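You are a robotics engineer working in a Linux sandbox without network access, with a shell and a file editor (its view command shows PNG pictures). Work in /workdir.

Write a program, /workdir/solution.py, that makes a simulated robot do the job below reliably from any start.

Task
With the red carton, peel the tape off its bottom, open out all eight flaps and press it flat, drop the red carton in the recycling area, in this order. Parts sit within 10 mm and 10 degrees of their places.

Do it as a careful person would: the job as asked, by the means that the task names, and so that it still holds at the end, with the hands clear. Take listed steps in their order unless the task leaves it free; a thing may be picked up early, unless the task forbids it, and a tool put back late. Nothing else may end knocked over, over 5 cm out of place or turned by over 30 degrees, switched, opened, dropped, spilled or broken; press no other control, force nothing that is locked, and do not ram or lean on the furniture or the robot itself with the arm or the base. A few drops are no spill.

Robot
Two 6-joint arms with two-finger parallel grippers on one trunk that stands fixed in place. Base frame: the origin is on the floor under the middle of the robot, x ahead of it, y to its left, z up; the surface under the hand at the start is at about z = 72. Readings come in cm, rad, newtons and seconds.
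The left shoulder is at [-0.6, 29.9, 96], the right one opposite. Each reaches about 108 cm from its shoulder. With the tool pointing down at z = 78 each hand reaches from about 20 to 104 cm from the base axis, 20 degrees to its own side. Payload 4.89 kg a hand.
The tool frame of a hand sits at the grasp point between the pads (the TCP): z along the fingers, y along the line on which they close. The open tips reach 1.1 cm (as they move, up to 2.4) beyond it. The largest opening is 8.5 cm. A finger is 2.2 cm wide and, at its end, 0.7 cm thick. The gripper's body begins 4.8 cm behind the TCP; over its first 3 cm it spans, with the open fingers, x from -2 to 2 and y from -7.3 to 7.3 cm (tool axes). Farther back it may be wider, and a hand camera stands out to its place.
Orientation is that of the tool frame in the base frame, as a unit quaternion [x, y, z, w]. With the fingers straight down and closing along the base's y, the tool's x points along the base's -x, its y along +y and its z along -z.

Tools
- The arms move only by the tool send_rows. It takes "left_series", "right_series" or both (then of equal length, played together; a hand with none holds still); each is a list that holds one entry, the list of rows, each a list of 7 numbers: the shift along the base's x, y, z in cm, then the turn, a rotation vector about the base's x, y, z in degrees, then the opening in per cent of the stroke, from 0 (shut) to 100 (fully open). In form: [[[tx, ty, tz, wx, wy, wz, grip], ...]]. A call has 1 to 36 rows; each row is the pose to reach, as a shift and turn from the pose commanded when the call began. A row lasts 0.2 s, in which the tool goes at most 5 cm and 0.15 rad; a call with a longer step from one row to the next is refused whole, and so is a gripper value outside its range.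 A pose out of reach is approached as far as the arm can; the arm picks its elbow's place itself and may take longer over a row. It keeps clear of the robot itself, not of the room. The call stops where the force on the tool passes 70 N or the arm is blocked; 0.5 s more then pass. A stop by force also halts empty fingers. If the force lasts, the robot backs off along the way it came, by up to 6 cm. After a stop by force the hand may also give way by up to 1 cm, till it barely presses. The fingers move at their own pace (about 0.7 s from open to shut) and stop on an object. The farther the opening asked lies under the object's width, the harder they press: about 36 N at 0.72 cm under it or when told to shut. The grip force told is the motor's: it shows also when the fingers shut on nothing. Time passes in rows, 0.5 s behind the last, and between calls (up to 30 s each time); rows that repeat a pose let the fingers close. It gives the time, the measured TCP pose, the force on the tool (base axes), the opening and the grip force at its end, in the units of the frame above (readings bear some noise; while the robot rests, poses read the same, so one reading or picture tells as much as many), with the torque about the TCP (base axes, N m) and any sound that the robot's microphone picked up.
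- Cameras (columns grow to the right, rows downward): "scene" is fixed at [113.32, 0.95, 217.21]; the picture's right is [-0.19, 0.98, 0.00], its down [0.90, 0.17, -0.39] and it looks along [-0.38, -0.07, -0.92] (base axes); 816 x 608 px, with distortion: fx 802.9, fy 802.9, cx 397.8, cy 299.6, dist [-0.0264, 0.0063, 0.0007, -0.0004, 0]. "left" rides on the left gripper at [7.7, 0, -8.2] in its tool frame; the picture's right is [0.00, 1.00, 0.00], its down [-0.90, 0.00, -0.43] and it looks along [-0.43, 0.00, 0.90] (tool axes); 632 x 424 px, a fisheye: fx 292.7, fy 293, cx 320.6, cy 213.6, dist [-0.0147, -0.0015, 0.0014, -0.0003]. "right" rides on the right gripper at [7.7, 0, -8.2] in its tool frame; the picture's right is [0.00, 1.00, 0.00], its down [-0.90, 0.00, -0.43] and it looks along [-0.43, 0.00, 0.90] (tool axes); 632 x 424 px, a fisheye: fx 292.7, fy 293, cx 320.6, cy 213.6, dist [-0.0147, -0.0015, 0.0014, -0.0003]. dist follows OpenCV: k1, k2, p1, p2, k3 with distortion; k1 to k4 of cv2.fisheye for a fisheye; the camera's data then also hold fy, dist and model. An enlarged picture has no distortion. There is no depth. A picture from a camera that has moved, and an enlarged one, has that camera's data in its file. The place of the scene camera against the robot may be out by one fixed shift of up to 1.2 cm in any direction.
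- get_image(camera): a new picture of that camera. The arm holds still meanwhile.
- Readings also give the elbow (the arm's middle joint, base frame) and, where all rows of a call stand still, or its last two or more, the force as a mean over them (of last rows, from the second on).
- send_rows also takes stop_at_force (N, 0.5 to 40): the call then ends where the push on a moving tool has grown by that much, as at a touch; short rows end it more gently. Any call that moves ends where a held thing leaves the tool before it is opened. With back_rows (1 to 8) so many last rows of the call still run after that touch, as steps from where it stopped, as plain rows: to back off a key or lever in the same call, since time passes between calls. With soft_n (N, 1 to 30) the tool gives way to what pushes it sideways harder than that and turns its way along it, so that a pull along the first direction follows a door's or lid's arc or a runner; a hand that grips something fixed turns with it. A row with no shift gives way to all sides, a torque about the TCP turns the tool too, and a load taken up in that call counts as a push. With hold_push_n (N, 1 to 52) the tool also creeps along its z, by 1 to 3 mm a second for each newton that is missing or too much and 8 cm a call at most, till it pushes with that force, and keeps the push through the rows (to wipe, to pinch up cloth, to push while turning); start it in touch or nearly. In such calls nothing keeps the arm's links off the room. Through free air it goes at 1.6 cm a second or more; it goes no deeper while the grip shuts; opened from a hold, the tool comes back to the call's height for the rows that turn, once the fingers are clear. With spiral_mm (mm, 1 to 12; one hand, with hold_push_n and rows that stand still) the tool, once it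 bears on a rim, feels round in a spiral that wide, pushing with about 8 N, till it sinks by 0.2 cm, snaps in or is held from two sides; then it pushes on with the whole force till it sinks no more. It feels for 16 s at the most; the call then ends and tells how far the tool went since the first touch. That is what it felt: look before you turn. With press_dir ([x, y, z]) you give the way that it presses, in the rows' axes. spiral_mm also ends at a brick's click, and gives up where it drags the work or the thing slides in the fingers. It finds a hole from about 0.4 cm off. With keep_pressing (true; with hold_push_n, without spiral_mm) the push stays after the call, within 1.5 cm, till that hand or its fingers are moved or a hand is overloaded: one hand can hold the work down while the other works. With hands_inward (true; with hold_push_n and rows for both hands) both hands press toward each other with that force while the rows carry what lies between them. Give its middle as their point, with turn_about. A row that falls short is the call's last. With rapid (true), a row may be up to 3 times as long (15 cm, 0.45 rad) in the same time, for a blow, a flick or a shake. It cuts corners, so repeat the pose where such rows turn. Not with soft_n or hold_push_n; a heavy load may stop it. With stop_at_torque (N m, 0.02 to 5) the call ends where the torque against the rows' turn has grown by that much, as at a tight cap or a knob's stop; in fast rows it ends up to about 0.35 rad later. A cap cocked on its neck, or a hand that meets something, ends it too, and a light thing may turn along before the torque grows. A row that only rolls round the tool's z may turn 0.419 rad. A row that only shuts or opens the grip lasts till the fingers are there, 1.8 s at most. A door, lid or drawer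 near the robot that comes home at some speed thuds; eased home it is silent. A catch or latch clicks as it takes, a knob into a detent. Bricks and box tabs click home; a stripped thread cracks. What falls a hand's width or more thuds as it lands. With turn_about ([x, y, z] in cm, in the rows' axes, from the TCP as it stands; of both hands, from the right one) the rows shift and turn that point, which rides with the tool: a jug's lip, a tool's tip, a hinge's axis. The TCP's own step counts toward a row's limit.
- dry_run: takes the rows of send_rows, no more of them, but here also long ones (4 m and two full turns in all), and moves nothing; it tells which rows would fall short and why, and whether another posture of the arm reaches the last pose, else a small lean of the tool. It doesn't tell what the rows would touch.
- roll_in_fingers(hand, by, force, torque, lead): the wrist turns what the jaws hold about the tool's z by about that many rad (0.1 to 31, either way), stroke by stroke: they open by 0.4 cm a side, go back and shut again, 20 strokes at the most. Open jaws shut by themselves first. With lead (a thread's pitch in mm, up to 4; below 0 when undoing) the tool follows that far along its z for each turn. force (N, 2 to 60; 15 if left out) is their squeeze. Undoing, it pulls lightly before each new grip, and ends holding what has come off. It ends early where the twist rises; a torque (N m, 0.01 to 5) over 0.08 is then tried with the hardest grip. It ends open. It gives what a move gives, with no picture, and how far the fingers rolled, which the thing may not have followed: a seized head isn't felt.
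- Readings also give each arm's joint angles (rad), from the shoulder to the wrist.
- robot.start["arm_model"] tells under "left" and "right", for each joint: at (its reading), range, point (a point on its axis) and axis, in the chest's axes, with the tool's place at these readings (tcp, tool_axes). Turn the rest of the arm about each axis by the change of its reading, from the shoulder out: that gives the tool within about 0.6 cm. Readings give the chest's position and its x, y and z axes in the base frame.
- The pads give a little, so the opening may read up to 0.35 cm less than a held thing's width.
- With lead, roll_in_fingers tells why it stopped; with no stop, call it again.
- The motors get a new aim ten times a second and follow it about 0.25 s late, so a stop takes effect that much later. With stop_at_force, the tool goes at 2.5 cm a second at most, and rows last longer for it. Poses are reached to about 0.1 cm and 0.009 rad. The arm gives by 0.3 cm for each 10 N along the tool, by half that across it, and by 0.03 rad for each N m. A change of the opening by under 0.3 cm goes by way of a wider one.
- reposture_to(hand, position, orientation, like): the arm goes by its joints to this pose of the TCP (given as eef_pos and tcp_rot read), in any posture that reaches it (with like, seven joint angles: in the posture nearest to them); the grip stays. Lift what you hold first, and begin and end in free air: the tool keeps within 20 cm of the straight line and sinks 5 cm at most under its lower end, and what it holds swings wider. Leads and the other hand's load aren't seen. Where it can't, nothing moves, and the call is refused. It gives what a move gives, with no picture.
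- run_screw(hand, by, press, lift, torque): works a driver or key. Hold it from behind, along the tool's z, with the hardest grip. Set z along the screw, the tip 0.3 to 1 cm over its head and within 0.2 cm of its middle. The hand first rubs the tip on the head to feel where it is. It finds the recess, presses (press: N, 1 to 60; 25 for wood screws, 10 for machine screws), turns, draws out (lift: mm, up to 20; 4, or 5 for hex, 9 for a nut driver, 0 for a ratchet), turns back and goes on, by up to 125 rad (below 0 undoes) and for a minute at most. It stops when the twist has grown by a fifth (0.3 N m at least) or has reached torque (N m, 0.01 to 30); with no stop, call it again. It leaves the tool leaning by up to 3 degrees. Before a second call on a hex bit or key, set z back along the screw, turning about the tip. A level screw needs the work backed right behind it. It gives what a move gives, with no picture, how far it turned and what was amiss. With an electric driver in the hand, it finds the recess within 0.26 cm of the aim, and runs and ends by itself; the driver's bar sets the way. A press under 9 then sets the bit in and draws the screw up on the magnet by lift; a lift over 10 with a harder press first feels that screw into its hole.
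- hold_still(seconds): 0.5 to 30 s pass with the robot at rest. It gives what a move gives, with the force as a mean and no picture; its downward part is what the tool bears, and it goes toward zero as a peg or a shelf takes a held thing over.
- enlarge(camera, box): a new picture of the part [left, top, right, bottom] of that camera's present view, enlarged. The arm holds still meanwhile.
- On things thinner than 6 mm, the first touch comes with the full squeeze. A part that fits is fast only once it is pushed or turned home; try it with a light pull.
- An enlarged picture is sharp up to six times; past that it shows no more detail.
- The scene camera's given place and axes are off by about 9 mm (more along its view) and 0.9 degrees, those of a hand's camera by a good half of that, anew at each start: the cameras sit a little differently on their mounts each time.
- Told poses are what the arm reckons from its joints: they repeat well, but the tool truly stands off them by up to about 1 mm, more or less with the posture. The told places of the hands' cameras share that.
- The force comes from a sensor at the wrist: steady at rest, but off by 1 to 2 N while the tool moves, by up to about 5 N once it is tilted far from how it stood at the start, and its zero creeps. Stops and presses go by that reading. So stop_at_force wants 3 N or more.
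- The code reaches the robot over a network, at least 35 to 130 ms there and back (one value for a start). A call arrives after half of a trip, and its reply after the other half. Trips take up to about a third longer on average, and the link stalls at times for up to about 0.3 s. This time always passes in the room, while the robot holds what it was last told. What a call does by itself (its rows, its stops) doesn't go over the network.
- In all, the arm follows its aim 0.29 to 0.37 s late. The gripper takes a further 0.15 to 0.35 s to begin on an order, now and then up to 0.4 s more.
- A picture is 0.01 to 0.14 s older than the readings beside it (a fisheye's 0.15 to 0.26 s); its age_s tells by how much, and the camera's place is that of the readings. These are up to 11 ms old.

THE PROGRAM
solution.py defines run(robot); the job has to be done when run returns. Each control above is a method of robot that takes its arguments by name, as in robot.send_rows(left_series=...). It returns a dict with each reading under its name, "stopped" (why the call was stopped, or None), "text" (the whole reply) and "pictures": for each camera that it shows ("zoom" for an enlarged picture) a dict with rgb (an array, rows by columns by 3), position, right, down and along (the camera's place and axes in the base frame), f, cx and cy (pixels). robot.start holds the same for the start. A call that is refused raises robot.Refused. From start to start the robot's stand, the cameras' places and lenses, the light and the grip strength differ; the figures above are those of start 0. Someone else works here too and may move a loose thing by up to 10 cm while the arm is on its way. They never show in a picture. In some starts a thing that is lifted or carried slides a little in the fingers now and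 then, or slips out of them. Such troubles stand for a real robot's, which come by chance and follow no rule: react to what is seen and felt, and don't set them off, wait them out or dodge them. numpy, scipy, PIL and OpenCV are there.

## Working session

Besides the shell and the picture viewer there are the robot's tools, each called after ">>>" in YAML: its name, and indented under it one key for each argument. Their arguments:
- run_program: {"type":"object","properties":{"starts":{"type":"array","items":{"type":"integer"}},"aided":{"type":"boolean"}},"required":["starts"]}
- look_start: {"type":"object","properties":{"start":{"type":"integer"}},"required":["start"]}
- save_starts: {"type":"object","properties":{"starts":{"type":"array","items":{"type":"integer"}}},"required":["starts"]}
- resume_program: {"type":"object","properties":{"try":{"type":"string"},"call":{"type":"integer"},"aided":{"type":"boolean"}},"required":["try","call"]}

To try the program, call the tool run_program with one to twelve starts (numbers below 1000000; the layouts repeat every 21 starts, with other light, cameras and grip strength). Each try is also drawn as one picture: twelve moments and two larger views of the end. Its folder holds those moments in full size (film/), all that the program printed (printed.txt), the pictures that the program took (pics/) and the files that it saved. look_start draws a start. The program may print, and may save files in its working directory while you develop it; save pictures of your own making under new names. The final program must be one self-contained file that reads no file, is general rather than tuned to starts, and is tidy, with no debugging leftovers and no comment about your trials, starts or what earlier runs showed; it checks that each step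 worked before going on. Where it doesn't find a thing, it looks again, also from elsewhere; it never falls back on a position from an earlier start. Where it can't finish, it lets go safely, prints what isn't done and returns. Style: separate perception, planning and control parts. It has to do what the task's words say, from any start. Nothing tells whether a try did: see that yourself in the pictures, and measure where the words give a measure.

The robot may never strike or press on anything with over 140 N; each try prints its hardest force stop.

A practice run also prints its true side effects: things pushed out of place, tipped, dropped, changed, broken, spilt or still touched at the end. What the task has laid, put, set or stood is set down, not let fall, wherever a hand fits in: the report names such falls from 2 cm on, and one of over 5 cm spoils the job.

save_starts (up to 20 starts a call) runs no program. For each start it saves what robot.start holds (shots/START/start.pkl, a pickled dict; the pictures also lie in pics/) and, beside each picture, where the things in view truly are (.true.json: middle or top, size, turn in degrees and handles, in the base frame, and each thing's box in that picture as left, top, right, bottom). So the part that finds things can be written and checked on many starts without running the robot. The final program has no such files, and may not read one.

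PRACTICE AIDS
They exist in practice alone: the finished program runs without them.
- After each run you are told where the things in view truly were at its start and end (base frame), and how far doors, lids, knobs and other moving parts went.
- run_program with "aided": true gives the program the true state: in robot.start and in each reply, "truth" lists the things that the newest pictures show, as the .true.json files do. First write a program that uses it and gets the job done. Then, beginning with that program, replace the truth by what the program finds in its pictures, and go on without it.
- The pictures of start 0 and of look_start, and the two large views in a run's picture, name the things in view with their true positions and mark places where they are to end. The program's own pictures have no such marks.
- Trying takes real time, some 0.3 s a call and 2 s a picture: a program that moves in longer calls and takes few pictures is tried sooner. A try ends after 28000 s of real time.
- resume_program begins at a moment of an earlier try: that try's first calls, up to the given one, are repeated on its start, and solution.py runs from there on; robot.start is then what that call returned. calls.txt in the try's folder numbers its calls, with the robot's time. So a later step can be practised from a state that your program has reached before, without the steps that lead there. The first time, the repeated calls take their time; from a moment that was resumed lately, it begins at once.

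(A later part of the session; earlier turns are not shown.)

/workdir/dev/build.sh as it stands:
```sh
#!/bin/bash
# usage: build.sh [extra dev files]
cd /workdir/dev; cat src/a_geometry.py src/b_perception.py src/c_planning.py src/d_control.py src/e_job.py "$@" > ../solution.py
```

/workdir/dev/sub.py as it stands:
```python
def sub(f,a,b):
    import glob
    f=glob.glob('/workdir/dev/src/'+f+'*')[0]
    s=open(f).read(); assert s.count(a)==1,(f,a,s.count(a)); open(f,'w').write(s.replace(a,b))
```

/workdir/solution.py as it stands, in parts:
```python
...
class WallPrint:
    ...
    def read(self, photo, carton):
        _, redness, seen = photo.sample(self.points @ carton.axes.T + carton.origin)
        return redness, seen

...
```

>>> run_program:
  starts: [32,35,36,37,38,39]
  aided: true

```text
start 32: the program ran to its end; ended at 418 s after 228 calls; force stops 0; side effects: none; picture: runs/053_start32/film.png
truly, at the start (base frame, cm): red carton middle [64.0, -21.0, 80.8], turned -87.0 degrees; recycling area top [93.5, 12.0, 72.0], turned -90.0 degrees; red carton top front flap middle [60.2, -21.2, 91.9], turned to -53.3 degrees (shut 90.0, open 0.0); red carton top right flap middle [77.5, -26.3, 92.4], turned to 51.2 degrees (shut 90.0, open 0.0); red carton top left flap middle [76.9, -12.9, 93.7], turned to 27.4 degrees (shut 90.0, open 0.0); green-marked carton top front flap middle [93.2, -44.0, 95.6], turned to -1.0 degrees (shut 90.0, open 0.0); red carton side panel middle [77.7, -30.0, 80.8], turned to -0.0 degrees (shut 0.0, open 88.0); red carton top back flap middle [92.7, -19.7, 93.3], turned to -28.7 degrees (shut 90.0, open 0.0); red carton far side panel middle [76.8, -10.8, 80.8], turned to 0.0 degrees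 (shut 0.0, open 88.0); green-marked carton middle [93.3, -44.0, 82.2], turned -94.0 degrees; red carton bottom front flap middle [68.8, -20.8, 72.5], turned to 89.9 degrees (shut 90.0, open 0.0); red carton bottom right flap middle [77.5, -25.3, 72.2], turned to 90.2 degrees (shut 90.0, open 0.0); foil-lined carton top front flap middle [93.3, -60.5, 90.6], turned to -35.0 degrees (shut 90.0, open 0.0); red carton end panel middle [90.5, -19.7, 80.7], turned to 0.0 degrees (shut 0.0, open 88.0)
truly, at the end (base frame, cm): red carton middle [105.6, 10.5, 72.7], turned -1.0 degrees; recycling area top [93.5, 12.0, 72.0], turned -90.0 degrees; green-marked carton top front flap middle [93.2, -44.0, 95.6], turned to -1.0 degrees (shut 90.0, open 0.0)
truly, parts that move: red carton top front flap turns from 90 (shut) to 0 (open) degrees: -53.3 at the start, -55.6 to 0.3 on the way, -1.9 at the end; red carton top right flap turns from 90 (shut) to 0 (open) degrees: 51.2 at the start, -0.1 to 51.7 on the way, 1.7 at the end; red carton top left flap turns from 90 (shut) to 0 (open) degrees: 27.4 at the start, -90.5 to 27.4 on the way, 0.1 at the end; green-marked carton top front flap turns from 90 (shut) to 0 (open) degrees: -1 at the start, -1 to -1 on the way, -1 at the end; red carton side panel turns from 0 (shut) to 88 (open) degrees: -0 at the start, -0 to 88.5 on the way, 88.5 at the end; red carton top back flap turns from 90 (shut) to 0 (open) degrees: -28.7 at the start, -29.6 to -0 on the way, -0 at the end; red carton far side panel turns from 0 (shut) to 88 (open) degrees: 0 at the start, 0 to 88.5 on the way, 88.5 at the end; red carton bottom front flap turns from 90 (shut) to 0 (open) degrees: 89.9 at the start, -5.2 to 91.4 on the way, -0.1 at the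 end
case ('tape', 'peel_bottom', 4)
The red carton lies flat in the recycling area.

start 35: the program ran to its end; ended at 407 s after 228 calls; force stops 0; side effects: none; picture: runs/053_start35/film.png
truly, at the start (base frame, cm): red carton middle [64.0, -21.0, 80.8], turned -87.0 degrees; recycling area top [93.5, 12.0, 72.0], turned -90.0 degrees; red carton top front flap middle [60.2, -21.2, 91.9], turned to -53.3 degrees (shut 90.0, open 0.0); red carton top right flap middle [77.5, -26.3, 92.4], turned to 51.2 degrees (shut 90.0, open 0.0); red carton top left flap middle [76.9, -12.9, 93.7], turned to 27.4 degrees (shut 90.0, open 0.0); red carton side panel middle [77.7, -30.0, 80.8], turned to -0.0 degrees (shut 0.0, open 88.0); green-marked carton top front flap middle [93.3, -43.9, 95.6], turned to -1.0 degrees (shut 90.0, open 0.0); red carton top back flap middle [92.8, -19.6, 93.3], turned to -28.7 degrees (shut 90.0, open 0.0); red carton bottom front flap middle [68.8, -20.8, 72.5], turned to 89.9 degrees (shut 90.0, open 0.0); red carton far side panel middle [76.8, -10.7, 80.8], turned to 0.0 degrees (shut 0.0, open 88.0); red carton bottom right flap middle [77.5, -25.2, 72.2], turned to 90.2 degrees (shut 90.0, open 0.0)
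truly, at the end (base frame, cm): red carton middle [106.3, 11.8, 72.7], turned 0.0 degrees; recycling area top [93.5, 12.0, 72.0], turned -90.0 degrees; green-marked carton top front flap middle [93.3, -43.9, 95.6], turned to -1.0 degrees (shut 90.0, open 0.0)
truly, parts that move: red carton top front flap turns from 90 (shut) to 0 (open) degrees: -53.3 at the start, -55 to 0.3 on the way, -1.4 at the end; red carton top right flap turns from 90 (shut) to 0 (open) degrees: 51.2 at the start, -0.1 to 51.5 on the way, 1.1 at the end; red carton top left flap turns from 90 (shut) to 0 (open) degrees: 27.4 at the start, -90.8 to 27.4 on the way, 0.1 at the end; red carton side panel turns from 0 (shut) to 88 (open) degrees: -0 at the start, -0 to 88.5 on the way, 88.5 at the end; green-marked carton top front flap turns from 90 (shut) to 0 (open) degrees: -1 at the start, -1 to -1 on the way, -1 at the end; red carton top back flap turns from 90 (shut) to 0 (open) degrees: -28.7 at the start, -29.4 to -0 on the way, -0 at the end; red carton bottom front flap turns from 90 (shut) to 0 (open) degrees: 89.9 at the start, -5.8 to 101.1 on the way, 0 at the end; red carton far side panel turns from 0 (shut) to 88 (open) degrees: 0 at the start, 0 to 88.5 on the way, 88.5 at the end
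case ('tape', 'peel_bottom', 2)
The red carton lies flat in the recycling area.

start 36: the program ran to its end; ended at 397 s after 228 calls; force stops 0; side effects: none; picture: runs/053_start36/film.png
truly, at the start (base frame, cm): red carton middle [64.0, -21.0, 80.8], turned -87.0 degrees; recycling area top [93.5, 12.0, 72.0], turned -90.0 degrees; red carton top front flap middle [60.2, -21.2, 91.9], turned to -53.3 degrees (shut 90.0, open 0.0); red carton top right flap middle [77.5, -26.3, 92.4], turned to 51.2 degrees (shut 90.0, open 0.0); red carton top left flap middle [76.9, -12.9, 93.7], turned to 27.4 degrees (shut 90.0, open 0.0); green-marked carton top front flap middle [93.2, -44.0, 95.6], turned to -1.0 degrees (shut 90.0, open 0.0); red carton side panel middle [77.7, -30.0, 80.8], turned to -0.0 degrees (shut 0.0, open 88.0); red carton top back flap middle [92.7, -19.7, 93.3], turned to -28.7 degrees (shut 90.0, open 0.0)
truly, at the end (base frame, cm): red carton middle [106.5, 12.6, 72.7], turned 0.0 degrees; recycling area top [93.5, 12.0, 72.0], turned -90.0 degrees; green-marked carton top front flap middle [93.2, -44.0, 95.6], turned to -1.0 degrees (shut 90.0, open 0.0)
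truly, parts that move: red carton top front flap turns from 90 (shut) to 0 (open) degrees: -53.3 at the start, -55.1 to 0.3 on the way, -1.2 at the end; red carton top right flap turns from 90 (shut) to 0 (open) degrees: 51.2 at the start, -0 to 51.8 on the way, 1 at the end; red carton top left flap turns from 90 (shut) to 0 (open) degrees: 27.4 at the start, -89.7 to 27.4 on the way, 0.1 at the end; green-marked carton top front flap turns from 90 (shut) to 0 (open) degrees: -1 at the start, -1 to -1 on the way, -1 at the end; red carton side panel turns from 0 (shut) to 88 (open) degrees: -0 at the start, -0.8 to 88.5 on the way, 88.5 at the end; red carton top back flap turns from 90 (shut) to 0 (open) degrees: -28.7 at the start, -29.9 to -0 on the way, -0 at the end; red carton far side panel turns from 0 (shut) to 88 (open) degrees: 0 at the start, -0.8 to 88.5 on the way, 88.5 at the end; red carton bottom front flap turns from 90 (shut) to 0 (open) degrees: 89.9 at the start, -5.3 to 91.8 on the way, -0.1 at the end
case ('tape', 'peel_bottom', 4)
The red carton lies flat in the recycling area.

start 37: the program ran to its end; ended at 402 s after 228 calls; force stops 0; side effects: none; picture: runs/053_start37/film.png
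truly, at the start (base frame, cm): red carton middle [64.0, -21.0, 80.8], turned -87.0 degrees; recycling area top [93.5, 12.0, 72.0], turned -90.0 degrees; red carton top front flap middle [60.2, -21.2, 91.9], turned to -53.3 degrees (shut 90.0, open 0.0); red carton top left flap middle [76.9, -12.9, 93.7], turned to 27.4 degrees (shut 90.0, open 0.0); red carton top right flap middle [77.5, -26.3, 92.4], turned to 51.2 degrees (shut 90.0, open 0.0); red carton far side panel middle [76.8, -10.8, 80.8], turned to 0.0 degrees (shut 0.0, open 88.0)
truly, at the end (base frame, cm): red carton middle [106.2, 12.1, 72.7], turned 0.0 degrees; recycling area top [93.5, 12.0, 72.0], turned -90.0 degrees; green-marked carton top front flap middle [93.2, -44.0, 95.6], turned to -1.0 degrees (shut 90.0, open 0.0)
truly, parts that move: red carton top front flap turns from 90 (shut) to 0 (open) degrees: -53.3 at the start, -54.7 to 0.3 on the way, -1 at the end; red carton top left flap turns from 90 (shut) to 0 (open) degrees: 27.4 at the start, -90.6 to 27.4 on the way, 0.1 at the end; red carton top right flap turns from 90 (shut) to 0 (open) degrees: 51.2 at the start, -0.1 to 51.4 on the way, 0.9 at the end; red carton far side panel turns from 0 (shut) to 88 (open) degrees: 0 at the start, 0 to 88.5 on the way, 88.5 at the end; red carton side panel turns from 0 (shut) to 88 (open) degrees: -0 at the start, -0 to 88.5 on the way, 88.5 at the end; red carton top back flap turns from 90 (shut) to 0 (open) degrees: -28.7 at the start, -29.5 to -0 on the way, -0 at the end; green-marked carton top front flap turns from 90 (shut) to 0 (open) degrees: -1 at the start, -1 to -1 on the way, -1 at the end; red carton bottom front flap turns from 90 (shut) to 0 (open) degrees: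 89.9 at the start, -4.2 to 114.5 on the way, -0.2 at the end
case ('tape', 'peel_bottom', 6)
The red carton lies flat in the recycling area.

start 38: the program ran to its end; ended at 337 s after 148 calls; force stops 0; side effects: none; picture: runs/053_start38/film.png
truly, at the start (base frame, cm): red carton middle [64.0, -21.0, 80.8], turned -87.0 degrees; recycling area top [93.5, 12.0, 72.0], turned -90.0 degrees; red carton top front flap middle [60.2, -21.2, 91.9], turned to -53.3 degrees (shut 90.0, open 0.0); red carton top right flap middle [77.5, -26.3, 92.4], turned to 51.2 degrees (shut 90.0, open 0.0); red carton top left flap middle [76.9, -12.9, 93.7], turned to 27.4 degrees (shut 90.0, open 0.0)
truly, at the end (base frame, cm): red carton middle [81.9, -27.2, 81.8], turned 170.0 degrees; recycling area top [93.5, 12.0, 72.0], turned -90.0 degrees; red carton far side panel middle [72.2, -18.2, 91.4], turned to -0.0 degrees (shut 0.0, open 88.0); red carton top left flap middle [81.1, -8.6, 89.8], turned to 19.9 degrees (shut 90.0, open 0.0); red carton end panel middle [62.4, -9.3, 81.8], turned to 0.0 degrees (shut 0.0, open 88.0); red carton bottom left flap middle [66.3, -24.5, 86.7], turned to 90.2 degrees (shut 90.0, open 0.0); red carton top back flap middle [69.2, 1.5, 81.8], turned to -28.9 degrees (shut 90.0, open 0.0); red carton bottom right flap middle [66.3, -24.5, 76.9], turned to 90.2 degrees (shut 90.0, open 0.0); red carton side panel middle [72.2, -18.2, 72.1], turned to -0.0 degrees (shut 0.0, open 88.0); red carton tape length middle [77.3, -35.2, 81.7], turned to 11.3 degrees (shut 0.0, open 165.0); red carton top front flap middle [92.3, -21.7, 81.8], turned to -54.3 degrees (shut 90.0, open 0.0); red carton tape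 length middle [80.4, -37.4, 81.6], turned to 5.8 degrees (shut 0.0, open 165.0)
truly, parts that move: red carton top front flap turns from 90 (shut) to 0 (open) degrees: -53.3 at the start, -55.9 to -53.3 on the way, -54.3 at the end; red carton top right flap turns from 90 (shut) to 0 (open) degrees: 51.2 at the start, 51.2 to 52.6 on the way, 52.1 at the end; red carton top left flap turns from 90 (shut) to 0 (open) degrees: 27.4 at the start, -89.7 to 27.4 on the way, 19.9 at the end; red carton side panel turns from 0 (shut) to 88 (open) degrees: -0 at the start, -0.1 to -0 on the way, -0 at the end; red carton top back flap turns from 90 (shut) to 0 (open) degrees: -28.7 at the start, -30.6 to -28.7 on the way, -28.9 at the end; red carton far side panel turns from 0 (shut) to 88 (open) degrees: 0 at the start, -0.1 to 0 on the way, -0 at the end; green-marked carton top front flap turns from 90 (shut) to 0 (open) degrees: -1 at the start, -1 to -1 on the way, -1 at the end; red carton bottom front flap turns from 90 (shut) to 0 (open) degrees: 89.9 at the start, 89.7 to 92.5 on the way, 92.1 at the end
case ('tape', 'peel_bottom', 8)
Setback in peel_tape: the tape slipped away
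Setback in peel_tape: the tape's loose end was missed
Setback in peel_tape: a hand was stopped on its way: out of reach
Setback in peel_tape: the tape's loose end was missed
Not done: peeling the tape off; opening the bottom flaps; folding the carton; pressing it flat; carrying it to the recycling area; placing it wholly i

start 39: the program ran to its end; ended at 406 s after 233 calls; force stops 0; side effects: none; picture: runs/053_start39/film.png
truly, at the start (base frame, cm): red carton middle [64.0, -21.0, 80.8], turned -87.0 degrees; recycling area top [93.5, 12.0, 72.0], turned -90.0 degrees; red carton top front flap middle [60.2, -21.2, 91.9], turned to -53.3 degrees (shut 90.0, open 0.0); red carton top left flap middle [76.9, -12.9, 93.7], turned to 27.4 degrees (shut 90.0, open 0.0); red carton top right flap middle [77.5, -26.3, 92.4], turned to 51.2 degrees (shut 90.0, open 0.0); red carton far side panel middle [76.8, -10.8, 80.8], turned to 0.0 degrees (shut 0.0, open 88.0); red carton side panel middle [77.7, -30.0, 80.8], turned to -0.0 degrees (shut 0.0, open 88.0)
truly, at the end (base frame, cm): red carton middle [106.3, 11.5, 72.7], turned 0.0 degrees; recycling area top [93.5, 12.0, 72.0], turned -90.0 degrees; green-marked carton top front flap middle [93.2, -44.0, 95.6], turned to -1.0 degrees (shut 90.0, open 0.0)
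truly, parts that move: red carton top front flap turns from 90 (shut) to 0 (open) degrees: -53.3 at the start, -56.5 to 0.3 on the way, -1.3 at the end; red carton top left flap turns from 90 (shut) to 0 (open) degrees: 27.4 at the start, -89.6 to 27.4 on the way, 0.1 at the end; red carton top right flap turns from 90 (shut) to 0 (open) degrees: 51.2 at the start, -0.1 to 52.2 on the way, 1.2 at the end; red carton far side panel turns from 0 (shut) to 88 (open) degrees: 0 at the start, -0.5 to 88.5 on the way, 88.5 at the end; red carton side panel turns from 0 (shut) to 88 (open) degrees: -0 at the start, -0.5 to 88.5 on the way, 88.5 at the end; red carton top back flap turns from 90 (shut) to 0 (open) degrees: -28.7 at the start, -29.9 to -0 on the way, -0 at the end; green-marked carton top front flap turns from 90 (shut) to 0 (open) degrees: -1 at the start, -1 to -1 on the way, -1 at the end; red carton bottom front flap turns from 90 (shut) to 0 (open) degrees: 89.9 at the start, -5.4 to 93.1 on the way, 0 at the end
case ('tape', 'peel_corner', 6)
The red carton lies flat in the recycling area.
```

```bash
cd /workdir/dev; grep -A62 "TROUBLE ('tape'" ../runs/053_start38/log.txt | cut -c1-185; echo; grep -A18 "TROUBLE ('tape'" ../runs/053_start32/log.txt | cut -c1-150
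```

```text
## TROUBLE ('tape', 'peel_bottom', 8)
84 t164 peel_tape/peel_bottom/pull_tape r[ 58.36 -57.59  82.05] F[ 0.7 -1.1 -2.4] w0.99 g0   
85 t167 peel_tape/peel_bottom/pull_tape r[ 58.37 -57.55  82.03] F[ 0.9 -1.5 -2.2] w0.00 g16   
## follow 0.29s like 0.998 (72.32,-18.03,137.1)L sh0 -> (72.32,-18.13,137.2)L sh0 true (72.11,-18.21,137.4)L sh-0
87 t172 peel_tape/peel_bottom/retake_tape r[ 68.62 -34.36  88.04] F[ 0.4 -2.2 -1.8] w8.47 g0   
88 t176 peel_tape/peel_bottom/retake_tape/feel r[ 68.59 -34.35  82.09] F[ 1.3 -1.6 -1.1] w8.47 g0   
89 t179 peel_tape/peel_bottom/retake_tape/clamp r[ 68.65 -34.35  82.08] F[ 1.2 -1.5 -1.4] w0.00 g16   
## follow 0.25s like 0.999 (72.32,-18.13,137.2)L sh0 -> (72.36,-18.13,137.4)L sh0 true (72.11,-18.21,137.4)L sh-0
91 t182 peel_tape/peel_bottom/retake_tape r[ 66.47 -32.39  88.09] F[ 0.8 -1.9 -2.3] w8.51 g0   
92 t187 peel_tape/peel_bottom/retake_tape/feel r[ 66.46 -32.35  82.09] F[ 0.8 -1.9 -1.4] w8.51 g0   
93 t190 peel_tape/peel_bottom/retake_tape/clamp r[ 66.5  -32.36  82.07] F[ 0.9 -1.4 -1.9] w0.00 g16   
## follow 0.22s like 0.999 (72.36,-18.13,137.4)L sh0 -> (72.36,-18.17,137.4)L sh0 true (72.11,-18.21,137.4)L sh-0
95 t193 peel_tape/peel_bottom/retake_tape r[ 70.52 -36.12  88.05] F[ 0.7 -1.6 -1.5] w8.51 g0   
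96 t198 peel_tape/peel_bottom/retake_tape/feel r[ 70.6  -36.06  82.04] F[ 0.7 -1.8 -1.3] w8.51 g0   
97 t201 peel_tape/peel_bottom/retake_tape/clamp r[ 70.57 -36.09  82.12] F[ 1.2 -1.5 -1.4] w0.00 g16   
Setback in peel_tape: the tape slipped away
98 t205  r[ 65.68 -43.66  97.73] F[ 1.1 -1.4 -2.7] w3.80 g0   
99 t206  r[ 65.68 -43.7  109.97] F[ 1.3 -1.8 -2.5] w3.80 g0   
100 t210 peel_tape/square_up/travel r[ 70.05 -36.75  83.35] F[ 1.5 -1.9 -2.6] w0.00 g16   
101 t211 peel_tape/square_up r[ 70.88 -35.95  79.34] F[ 1.4 -2.1 -2.2] w0.00 g16   
102 t217 peel_tape/square_up/feel r[ 72.82 -33.77  79.32] F[-0.6 -3.9 -2.1] w0.00 g16 STOP stopped in row 28 (right hand): the force on the tool changed by as much as was asked; the com
103 t218 peel_tape/square_up r[ 70.8  -35.91  79.34] F[ 1.4 -1.9 -3. ] w0.00 g16   
104 t220 peel_tape/square_up r[ 54.36 -20.66  79.45] F[ 1.1 -2.8 -2.9] w0.00 g16   
105 t226 peel_tape/square_up/feel r[ 56.25 -18.53  79.4 ] F[-1.1 -3.2 -2.2] w0.00 g16 STOP stopped in row 27 (right hand): the force on the tool changed by as much as was asked; the com
106 t227 peel_tape/square_up r[ 54.25 -20.7   79.45] F[ 1.4 -1.4 -3.2] w0.00 g17   
107 t229 peel_tape/square_up r[54.12 -8.65 92.37] F[ 1.  -1.2 -2.9] w0.00 g16   
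108 t230 peel_tape/square_up r[54.95 -9.5  88.41] F[ 0.6 -0.7 -2.4] w0.00 g16   
109 t236 peel_tape/square_up/feel r[ 57.07 -11.38  88.4 ] F[-1.6  0.1 -2.5] w0.00 g16 STOP stopped in row 28 (right hand): the force on the tool changed by as much as was asked; the com
110 t237 peel_tape/square_up r[54.86 -9.41 88.43] F[ 0.9 -0.8 -2.1] w0.00 g17   
## after square_up model (72.40,-18.13,137.4)L sh0 true (72.21,-18.21,137.4)L sh-0 tilt0 z72.0 Tf-55 Tb-29 Tl8 Bf92 Br90 Bb92 Bl90 tape [83.7, -39.3, 81.5] -3.5
114 t240 peel_tape/pinch_tab r[55.98 -6.13 82.04] F[-0.1  0.1 -0.1] w3.80 g0   
115 t242 peel_tape/pinch_tab r[58.86 -8.71 82.1 ] F[ 0.   1.  -0.9] w3.80 g0   
116 t248 peel_tape/pinch_tab r[58.48 -9.89 82.08] F[-0.9  2.  -1.2] w0.76 g0   
117 t250 peel_tape/pinch_tab/clamp r[ 58.51 -10.06  82.07] F[-0.4  0.9 -0.5] w0.00 g16   
118 t258 peel_tape/pinch_tab r[ 50.1  -11.06  88.01] F[ 0.3  0.8 -0.9] w3.88 g0   
Setback in peel_tape: the tape's loose end was missed
119 t261  r[ 46.    -2.99 103.66] F[ 0.2  0.1 -1.3] w3.88 g0   
120 t263  r[ 45.97  -3.03 110.01] F[ 0.6  0.5 -1.4] w3.88 g0   
121 t264 peel_tape/square_up/travel r[ 50.    -8.57 110.03] F[ 0.4  0.3 -1.2] w0.00 g16  SHORT 
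## after square_up model (72.40,-18.13,137.4)L sh0 true (72.20,-18.20,137.4)L sh-0 tilt0 z72.0 Tf-55 Tb-29 Tl14 Bf92 Br90 Bl90 tape [87.5, -41.1, 81.4] -18.5
Setback in peel_tape: a hand was stopped on its way: out of reach
124 t268  r[ 43.58  -1.69 125.4 ] F[ 0.6 -0.2 -1.3] w3.80 g0   
125 t269  r[ 43.59  -1.69 125.38] F[ 0.6  0.  -1.7] w3.80 g0   
126 t274 peel_tape/square_up/travel r[ 70.13 -36.77  83.47] F[ 1.  -1.4 -2.5] w0.00 g16   
127 t275 peel_tape/square_up r[ 70.93 -35.88  79.48] F[ 1.2 -2.3 -2.8] w0.00 g16   
128 t281 peel_tape/square_up/feel r[ 72.86 -33.78  79.43] F[-0.2 -3.9 -2.6] w0.00 g16 STOP stopped in row 27 (right hand): the force on the tool changed by as much as was asked; the com
129 t282 peel_tape/square_up r[ 70.81 -35.96  79.43] F[ 1.5 -1.7 -2.7] w0.00 g16   
130 t284 peel_tape/square_up r[ 54.31 -20.59  79.39] F[ 1.7 -1.8 -2.5] w0.00 g17   
131 t290 peel_tape/square_up/feel r[ 56.26 -18.49  79.42] F[ 0.  -4.3 -2.1] w0.00 g16 STOP stopped in row 27 (right hand): the force on the tool changed by as much as was asked; the com
132 t291 peel_tape/square_up r[ 54.27 -20.69  79.46] F[ 1.2 -1.1 -2.5] w0.00 g16   
133 t293 peel_tape/square_up r[54.12 -8.69 92.43] F[ 0.8 -1.1 -2.4] w0.00 g16   
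134 t294 peel_tape/square_up r[54.99 -9.46 88.42] F[ 1.1 -0.9 -2. ] w0.00 g16   
135 t301 peel_tape/square_up/feel r[ 57.08 -11.4   88.37] F[-1.2  0.1 -2.1] w0.00 g16 STOP stopped in row 28 (right hand): the force on the tool changed by as much as was asked; the com
136 t302 peel_tape/square_up r[54.91 -9.4  88.36] F[ 0.8 -0.9 -2.5] w0.00 g16   
## after square_up model (72.44,-18.12,137.4)L sh0 true (72.21,-18.21,137.4)L sh-0 tilt0 z72.0 Tf-54 Tb-29 Tl17 Bf92 Br90 Bl90 tape [83.9, -39.1, 81.5] -3.5
140 t304 peel_tape/pinch_tab r[55.95 -6.04 82.06] F[ 0.6  0.4 -1.2] w3.80 g0   
141 t306 peel_tape/pinch_tab r[58.83 -8.72 82.07] F[ 0.2  0.9 -0.9] w3.80 g0   
142 t312 peel_tape/pinch_tab r[58.51 -9.86 82.11] F[-0.8  1.9 -2.3] w0.68 g0   
143 t314 peel_tape/pinch_tab/clamp r[ 58.6  -10.01  82.08] F[ 0.   1.1 -1.9] w0.00 g16   
144 t322 peel_tape/pinch_tab r[ 50.11 -10.96  88.06] F[ 0.1  1.1 -0.7] w3.84 g0   
Setback in peel_tape: the tape's loose end was missed
145 t326  r[ 45.85  -2.92 103.63] F[ 0.5  0.3 -2.2] w3.84 g0   
146 t327  r[ 45.9   -2.94 110.03] F[ 0.8  0.3 -1.5] w3.84 g0   

## TROUBLE ('tape', 'peel_bottom', 4)
78 t152 peel_tape/peel_bottom/pull_tape r[ 54.17 -38.91  82.09] F[ 1.1  0.4 -0.1] w0.99 g0   
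79 t154 peel_tape/peel_bottom/pull_tape r[ 54.2  -38.94  82.12] F[0.9 0.5 0.2] w0.00 g29   
## follow 0.29s like 0.999 (72.94,-18.94,137.0)L sh0 -> (72.94,-19.00,137.2)L sh0 true (72.80,-19.10,137.0)L sh-0
81 t158 peel_tape/peel_bottom/retake_tape r[ 60.29 -27.03  88.12] F[ 0.6 -0.1  0.1] w8.48 g0   
82 t162 peel_tape/peel_bottom/retake_tape/feel r[ 60.39 -27.04  82.13] F[ 0.2 -0.5  1.1] w8.48 g0   
83 t166 peel_tape/peel_bottom/retake_tape/clamp r[ 60.19 -26.8   82.12] F[-5.4  3.9  1.4] w0.24 g30   
84 t168 peel_tape/peel_bottom/pull_tape r[ 60.27 -30.28  82.15] F[-9.2  6.9  2.4] w0.84 g36   
85 t170 peel_tape/peel_bottom/pull_tape r[ 61.59 -34.98  82.14] F[ 0.7 11.2  1.5] w0.36 g31   
86 t173 peel_tape/peel_bottom/pull_tape r[ 62.79 -39.78  82.12] F[ 2.9 10.3  0.6] w0.24 g30   
87 t176 peel_tape/peel_bottom/pull_tape r[ 63.89 -44.57  82.13] F[ 2.7 12.9  1.3] w0.24 g30   
88 t179 peel_tape/peel_bottom/pull_tape r[ 64.93 -49.41  82.14] F[ 2.3 12.5  1.4] w0.15 g29   
89 t182 peel_tape/peel_bottom/pull_tape r[ 66.   -54.64  82.11] F[0.8 0.3 0.5] w0.04 g28   
90 t184 peel_tape/peel_bottom/pull_tape r[ 67.01 -59.43  82.12] F[0.8 0.  0.2] w0.04 g28   
91 t187 peel_tape/put_tape_aside r[ 53.45 -92.    75.88] F[0.7 0.1 0.9] w0.04 g28   
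92 t190 peel_tape/put_tape_aside r[ 53.47 -91.98  74.77] F[0.2 0.2 1.6] w0.04 g28 STOP stopped in row 8 (right hand): the force on the tool changed by
93 t191 peel_tape/put_tape_aside r[ 53.5  -91.97  74.75] F[0.6 0.1 0.2] w3.79 g0   
94 t193 peel_tape/put_tape_aside r[ 53.45 -91.95  86.76] F[ 0.5  0.1 -0.3] w3.79 g0   
## after put_tape_aside model (72.94,-19.00,137.2)L sh0 true (73.19,-19.18,138.7)L sh0 tilt0 z72.0 Tb-29 Tl-2 Br84 Bb91 Bl84 tape [68.0, -86.8, 74.4] 
```

View /workdir/runs/053_start38/film.png

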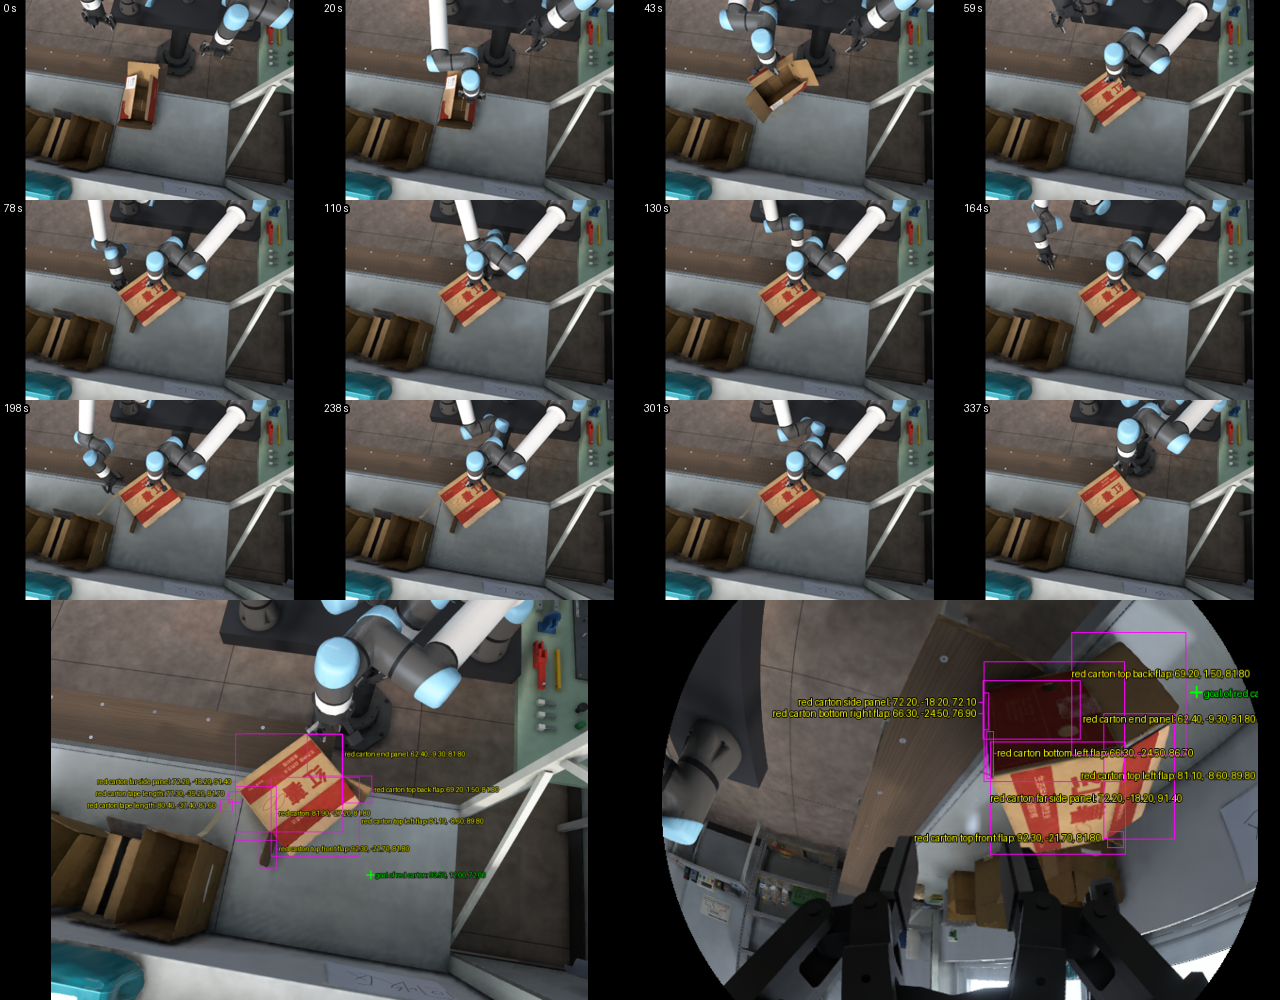

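```bash
cd /workdir/dev; ./build.sh; cd ..; python3 - <<'E'
import ast,re,collections
s=open('solution.py').read(); t=ast.parse(s)
print('lines',s.count('\n'),'longest',sorted((len(l),i+1) for i,l in enumerate(s.splitlines()))[-8:])
words=collections.Counter(re.findall(r'[A-Za-z_]\w*',s))
defs=set()
for n in ast.walk(t):
    if isinstance(n,(ast.FunctionDef,ast.ClassDef)): defs.add(n.name)
    if isinstance(n,ast.Name) and isinstance(n.ctx,ast.Store): defs.add(n.id)
    if isinstance(n,ast.Attribute) and isinstance(n.ctx,ast.Store): defs.add(n.attr)
    if isinstance(n,ast.alias): defs.add(n.asname or n.name)
print('used once:',[d for d in defs if words[d]<2])
for f in ast.walk(t):
    if isinstance(f,ast.FunctionDef):
        loads={n.id for n in ast.walk(f) if isinstance(n,ast.Name) and isinstance(n.ctx,ast.Load)}
        st={n.id for n in ast.walk(f) if isinstance(n,ast.Name) and isinstance(n.ctx,ast.Store)}|{a.arg for a in f.args.args}
        u=st-loads-{'_','self'}
        if u: print(f.name,u)
print([l for l in s.splitlines() if re.search(r'trial run|start \d|debug|truth|pickle|open\(|TROUBLE',l) and 'is_open' not in l])
E
cd dev; python3 fk.py 0 1 2 | tail -12; cp ../solution.py solution_clean_a.py
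```

```text
lines 1350 longest [(109, 801), (110, 726), (110, 889), (110, 1064), (110, 1105), (111, 1084), (111, 1295), (112, 1085)]
used once: []
arm_spheres {'x'}
[]
The red carton lies flat in the recycling area.
time 323 calls 150
START 1
     call 131 reposture [   7.    4.   97.  -42.  -62. -122.] err0.000
     call 141 reposture [ 12.  -4. 100.  96.  90.  12.] err0.000
The red carton lies flat in the recycling area.
time 324 calls 150
START 2
     call 131 reposture [  17.   23.   73.  -44.  -69. -113.] err0.000
     call 141 reposture [24.  4. 92. 96. 90. 24.] err0.000
The red carton lies flat in the recycling area.
time 324 calls 150
```

```bash
cd /workdir/dev; python3 - <<'E'
from sub import sub
sub('b','''    x, y, z = Rotation.from_quat(reading[hand + "_tcp_rot"]).as_matrix().T''','''    _, y, z = Rotation.from_quat(reading[hand + "_tcp_rot"]).as_matrix().T''')
E
./build.sh; cp ../solution.py solution_clean_a.py; python3 fk.py 0 | tail -2; md5sum ../solution.py; tail -5 ../solution.py
```

```text
The red carton lies flat in the recycling area.
time 323 calls 150
f9ced4a6a846a38deea00d78865ba95d  ../solution.py
        if not job.persist(step):
            job.hands.withdraw("left")
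            print("Not done:", "; ".join(list(steps)[index:]))
            return
    print("The red carton lies flat in the recycling area.")
```

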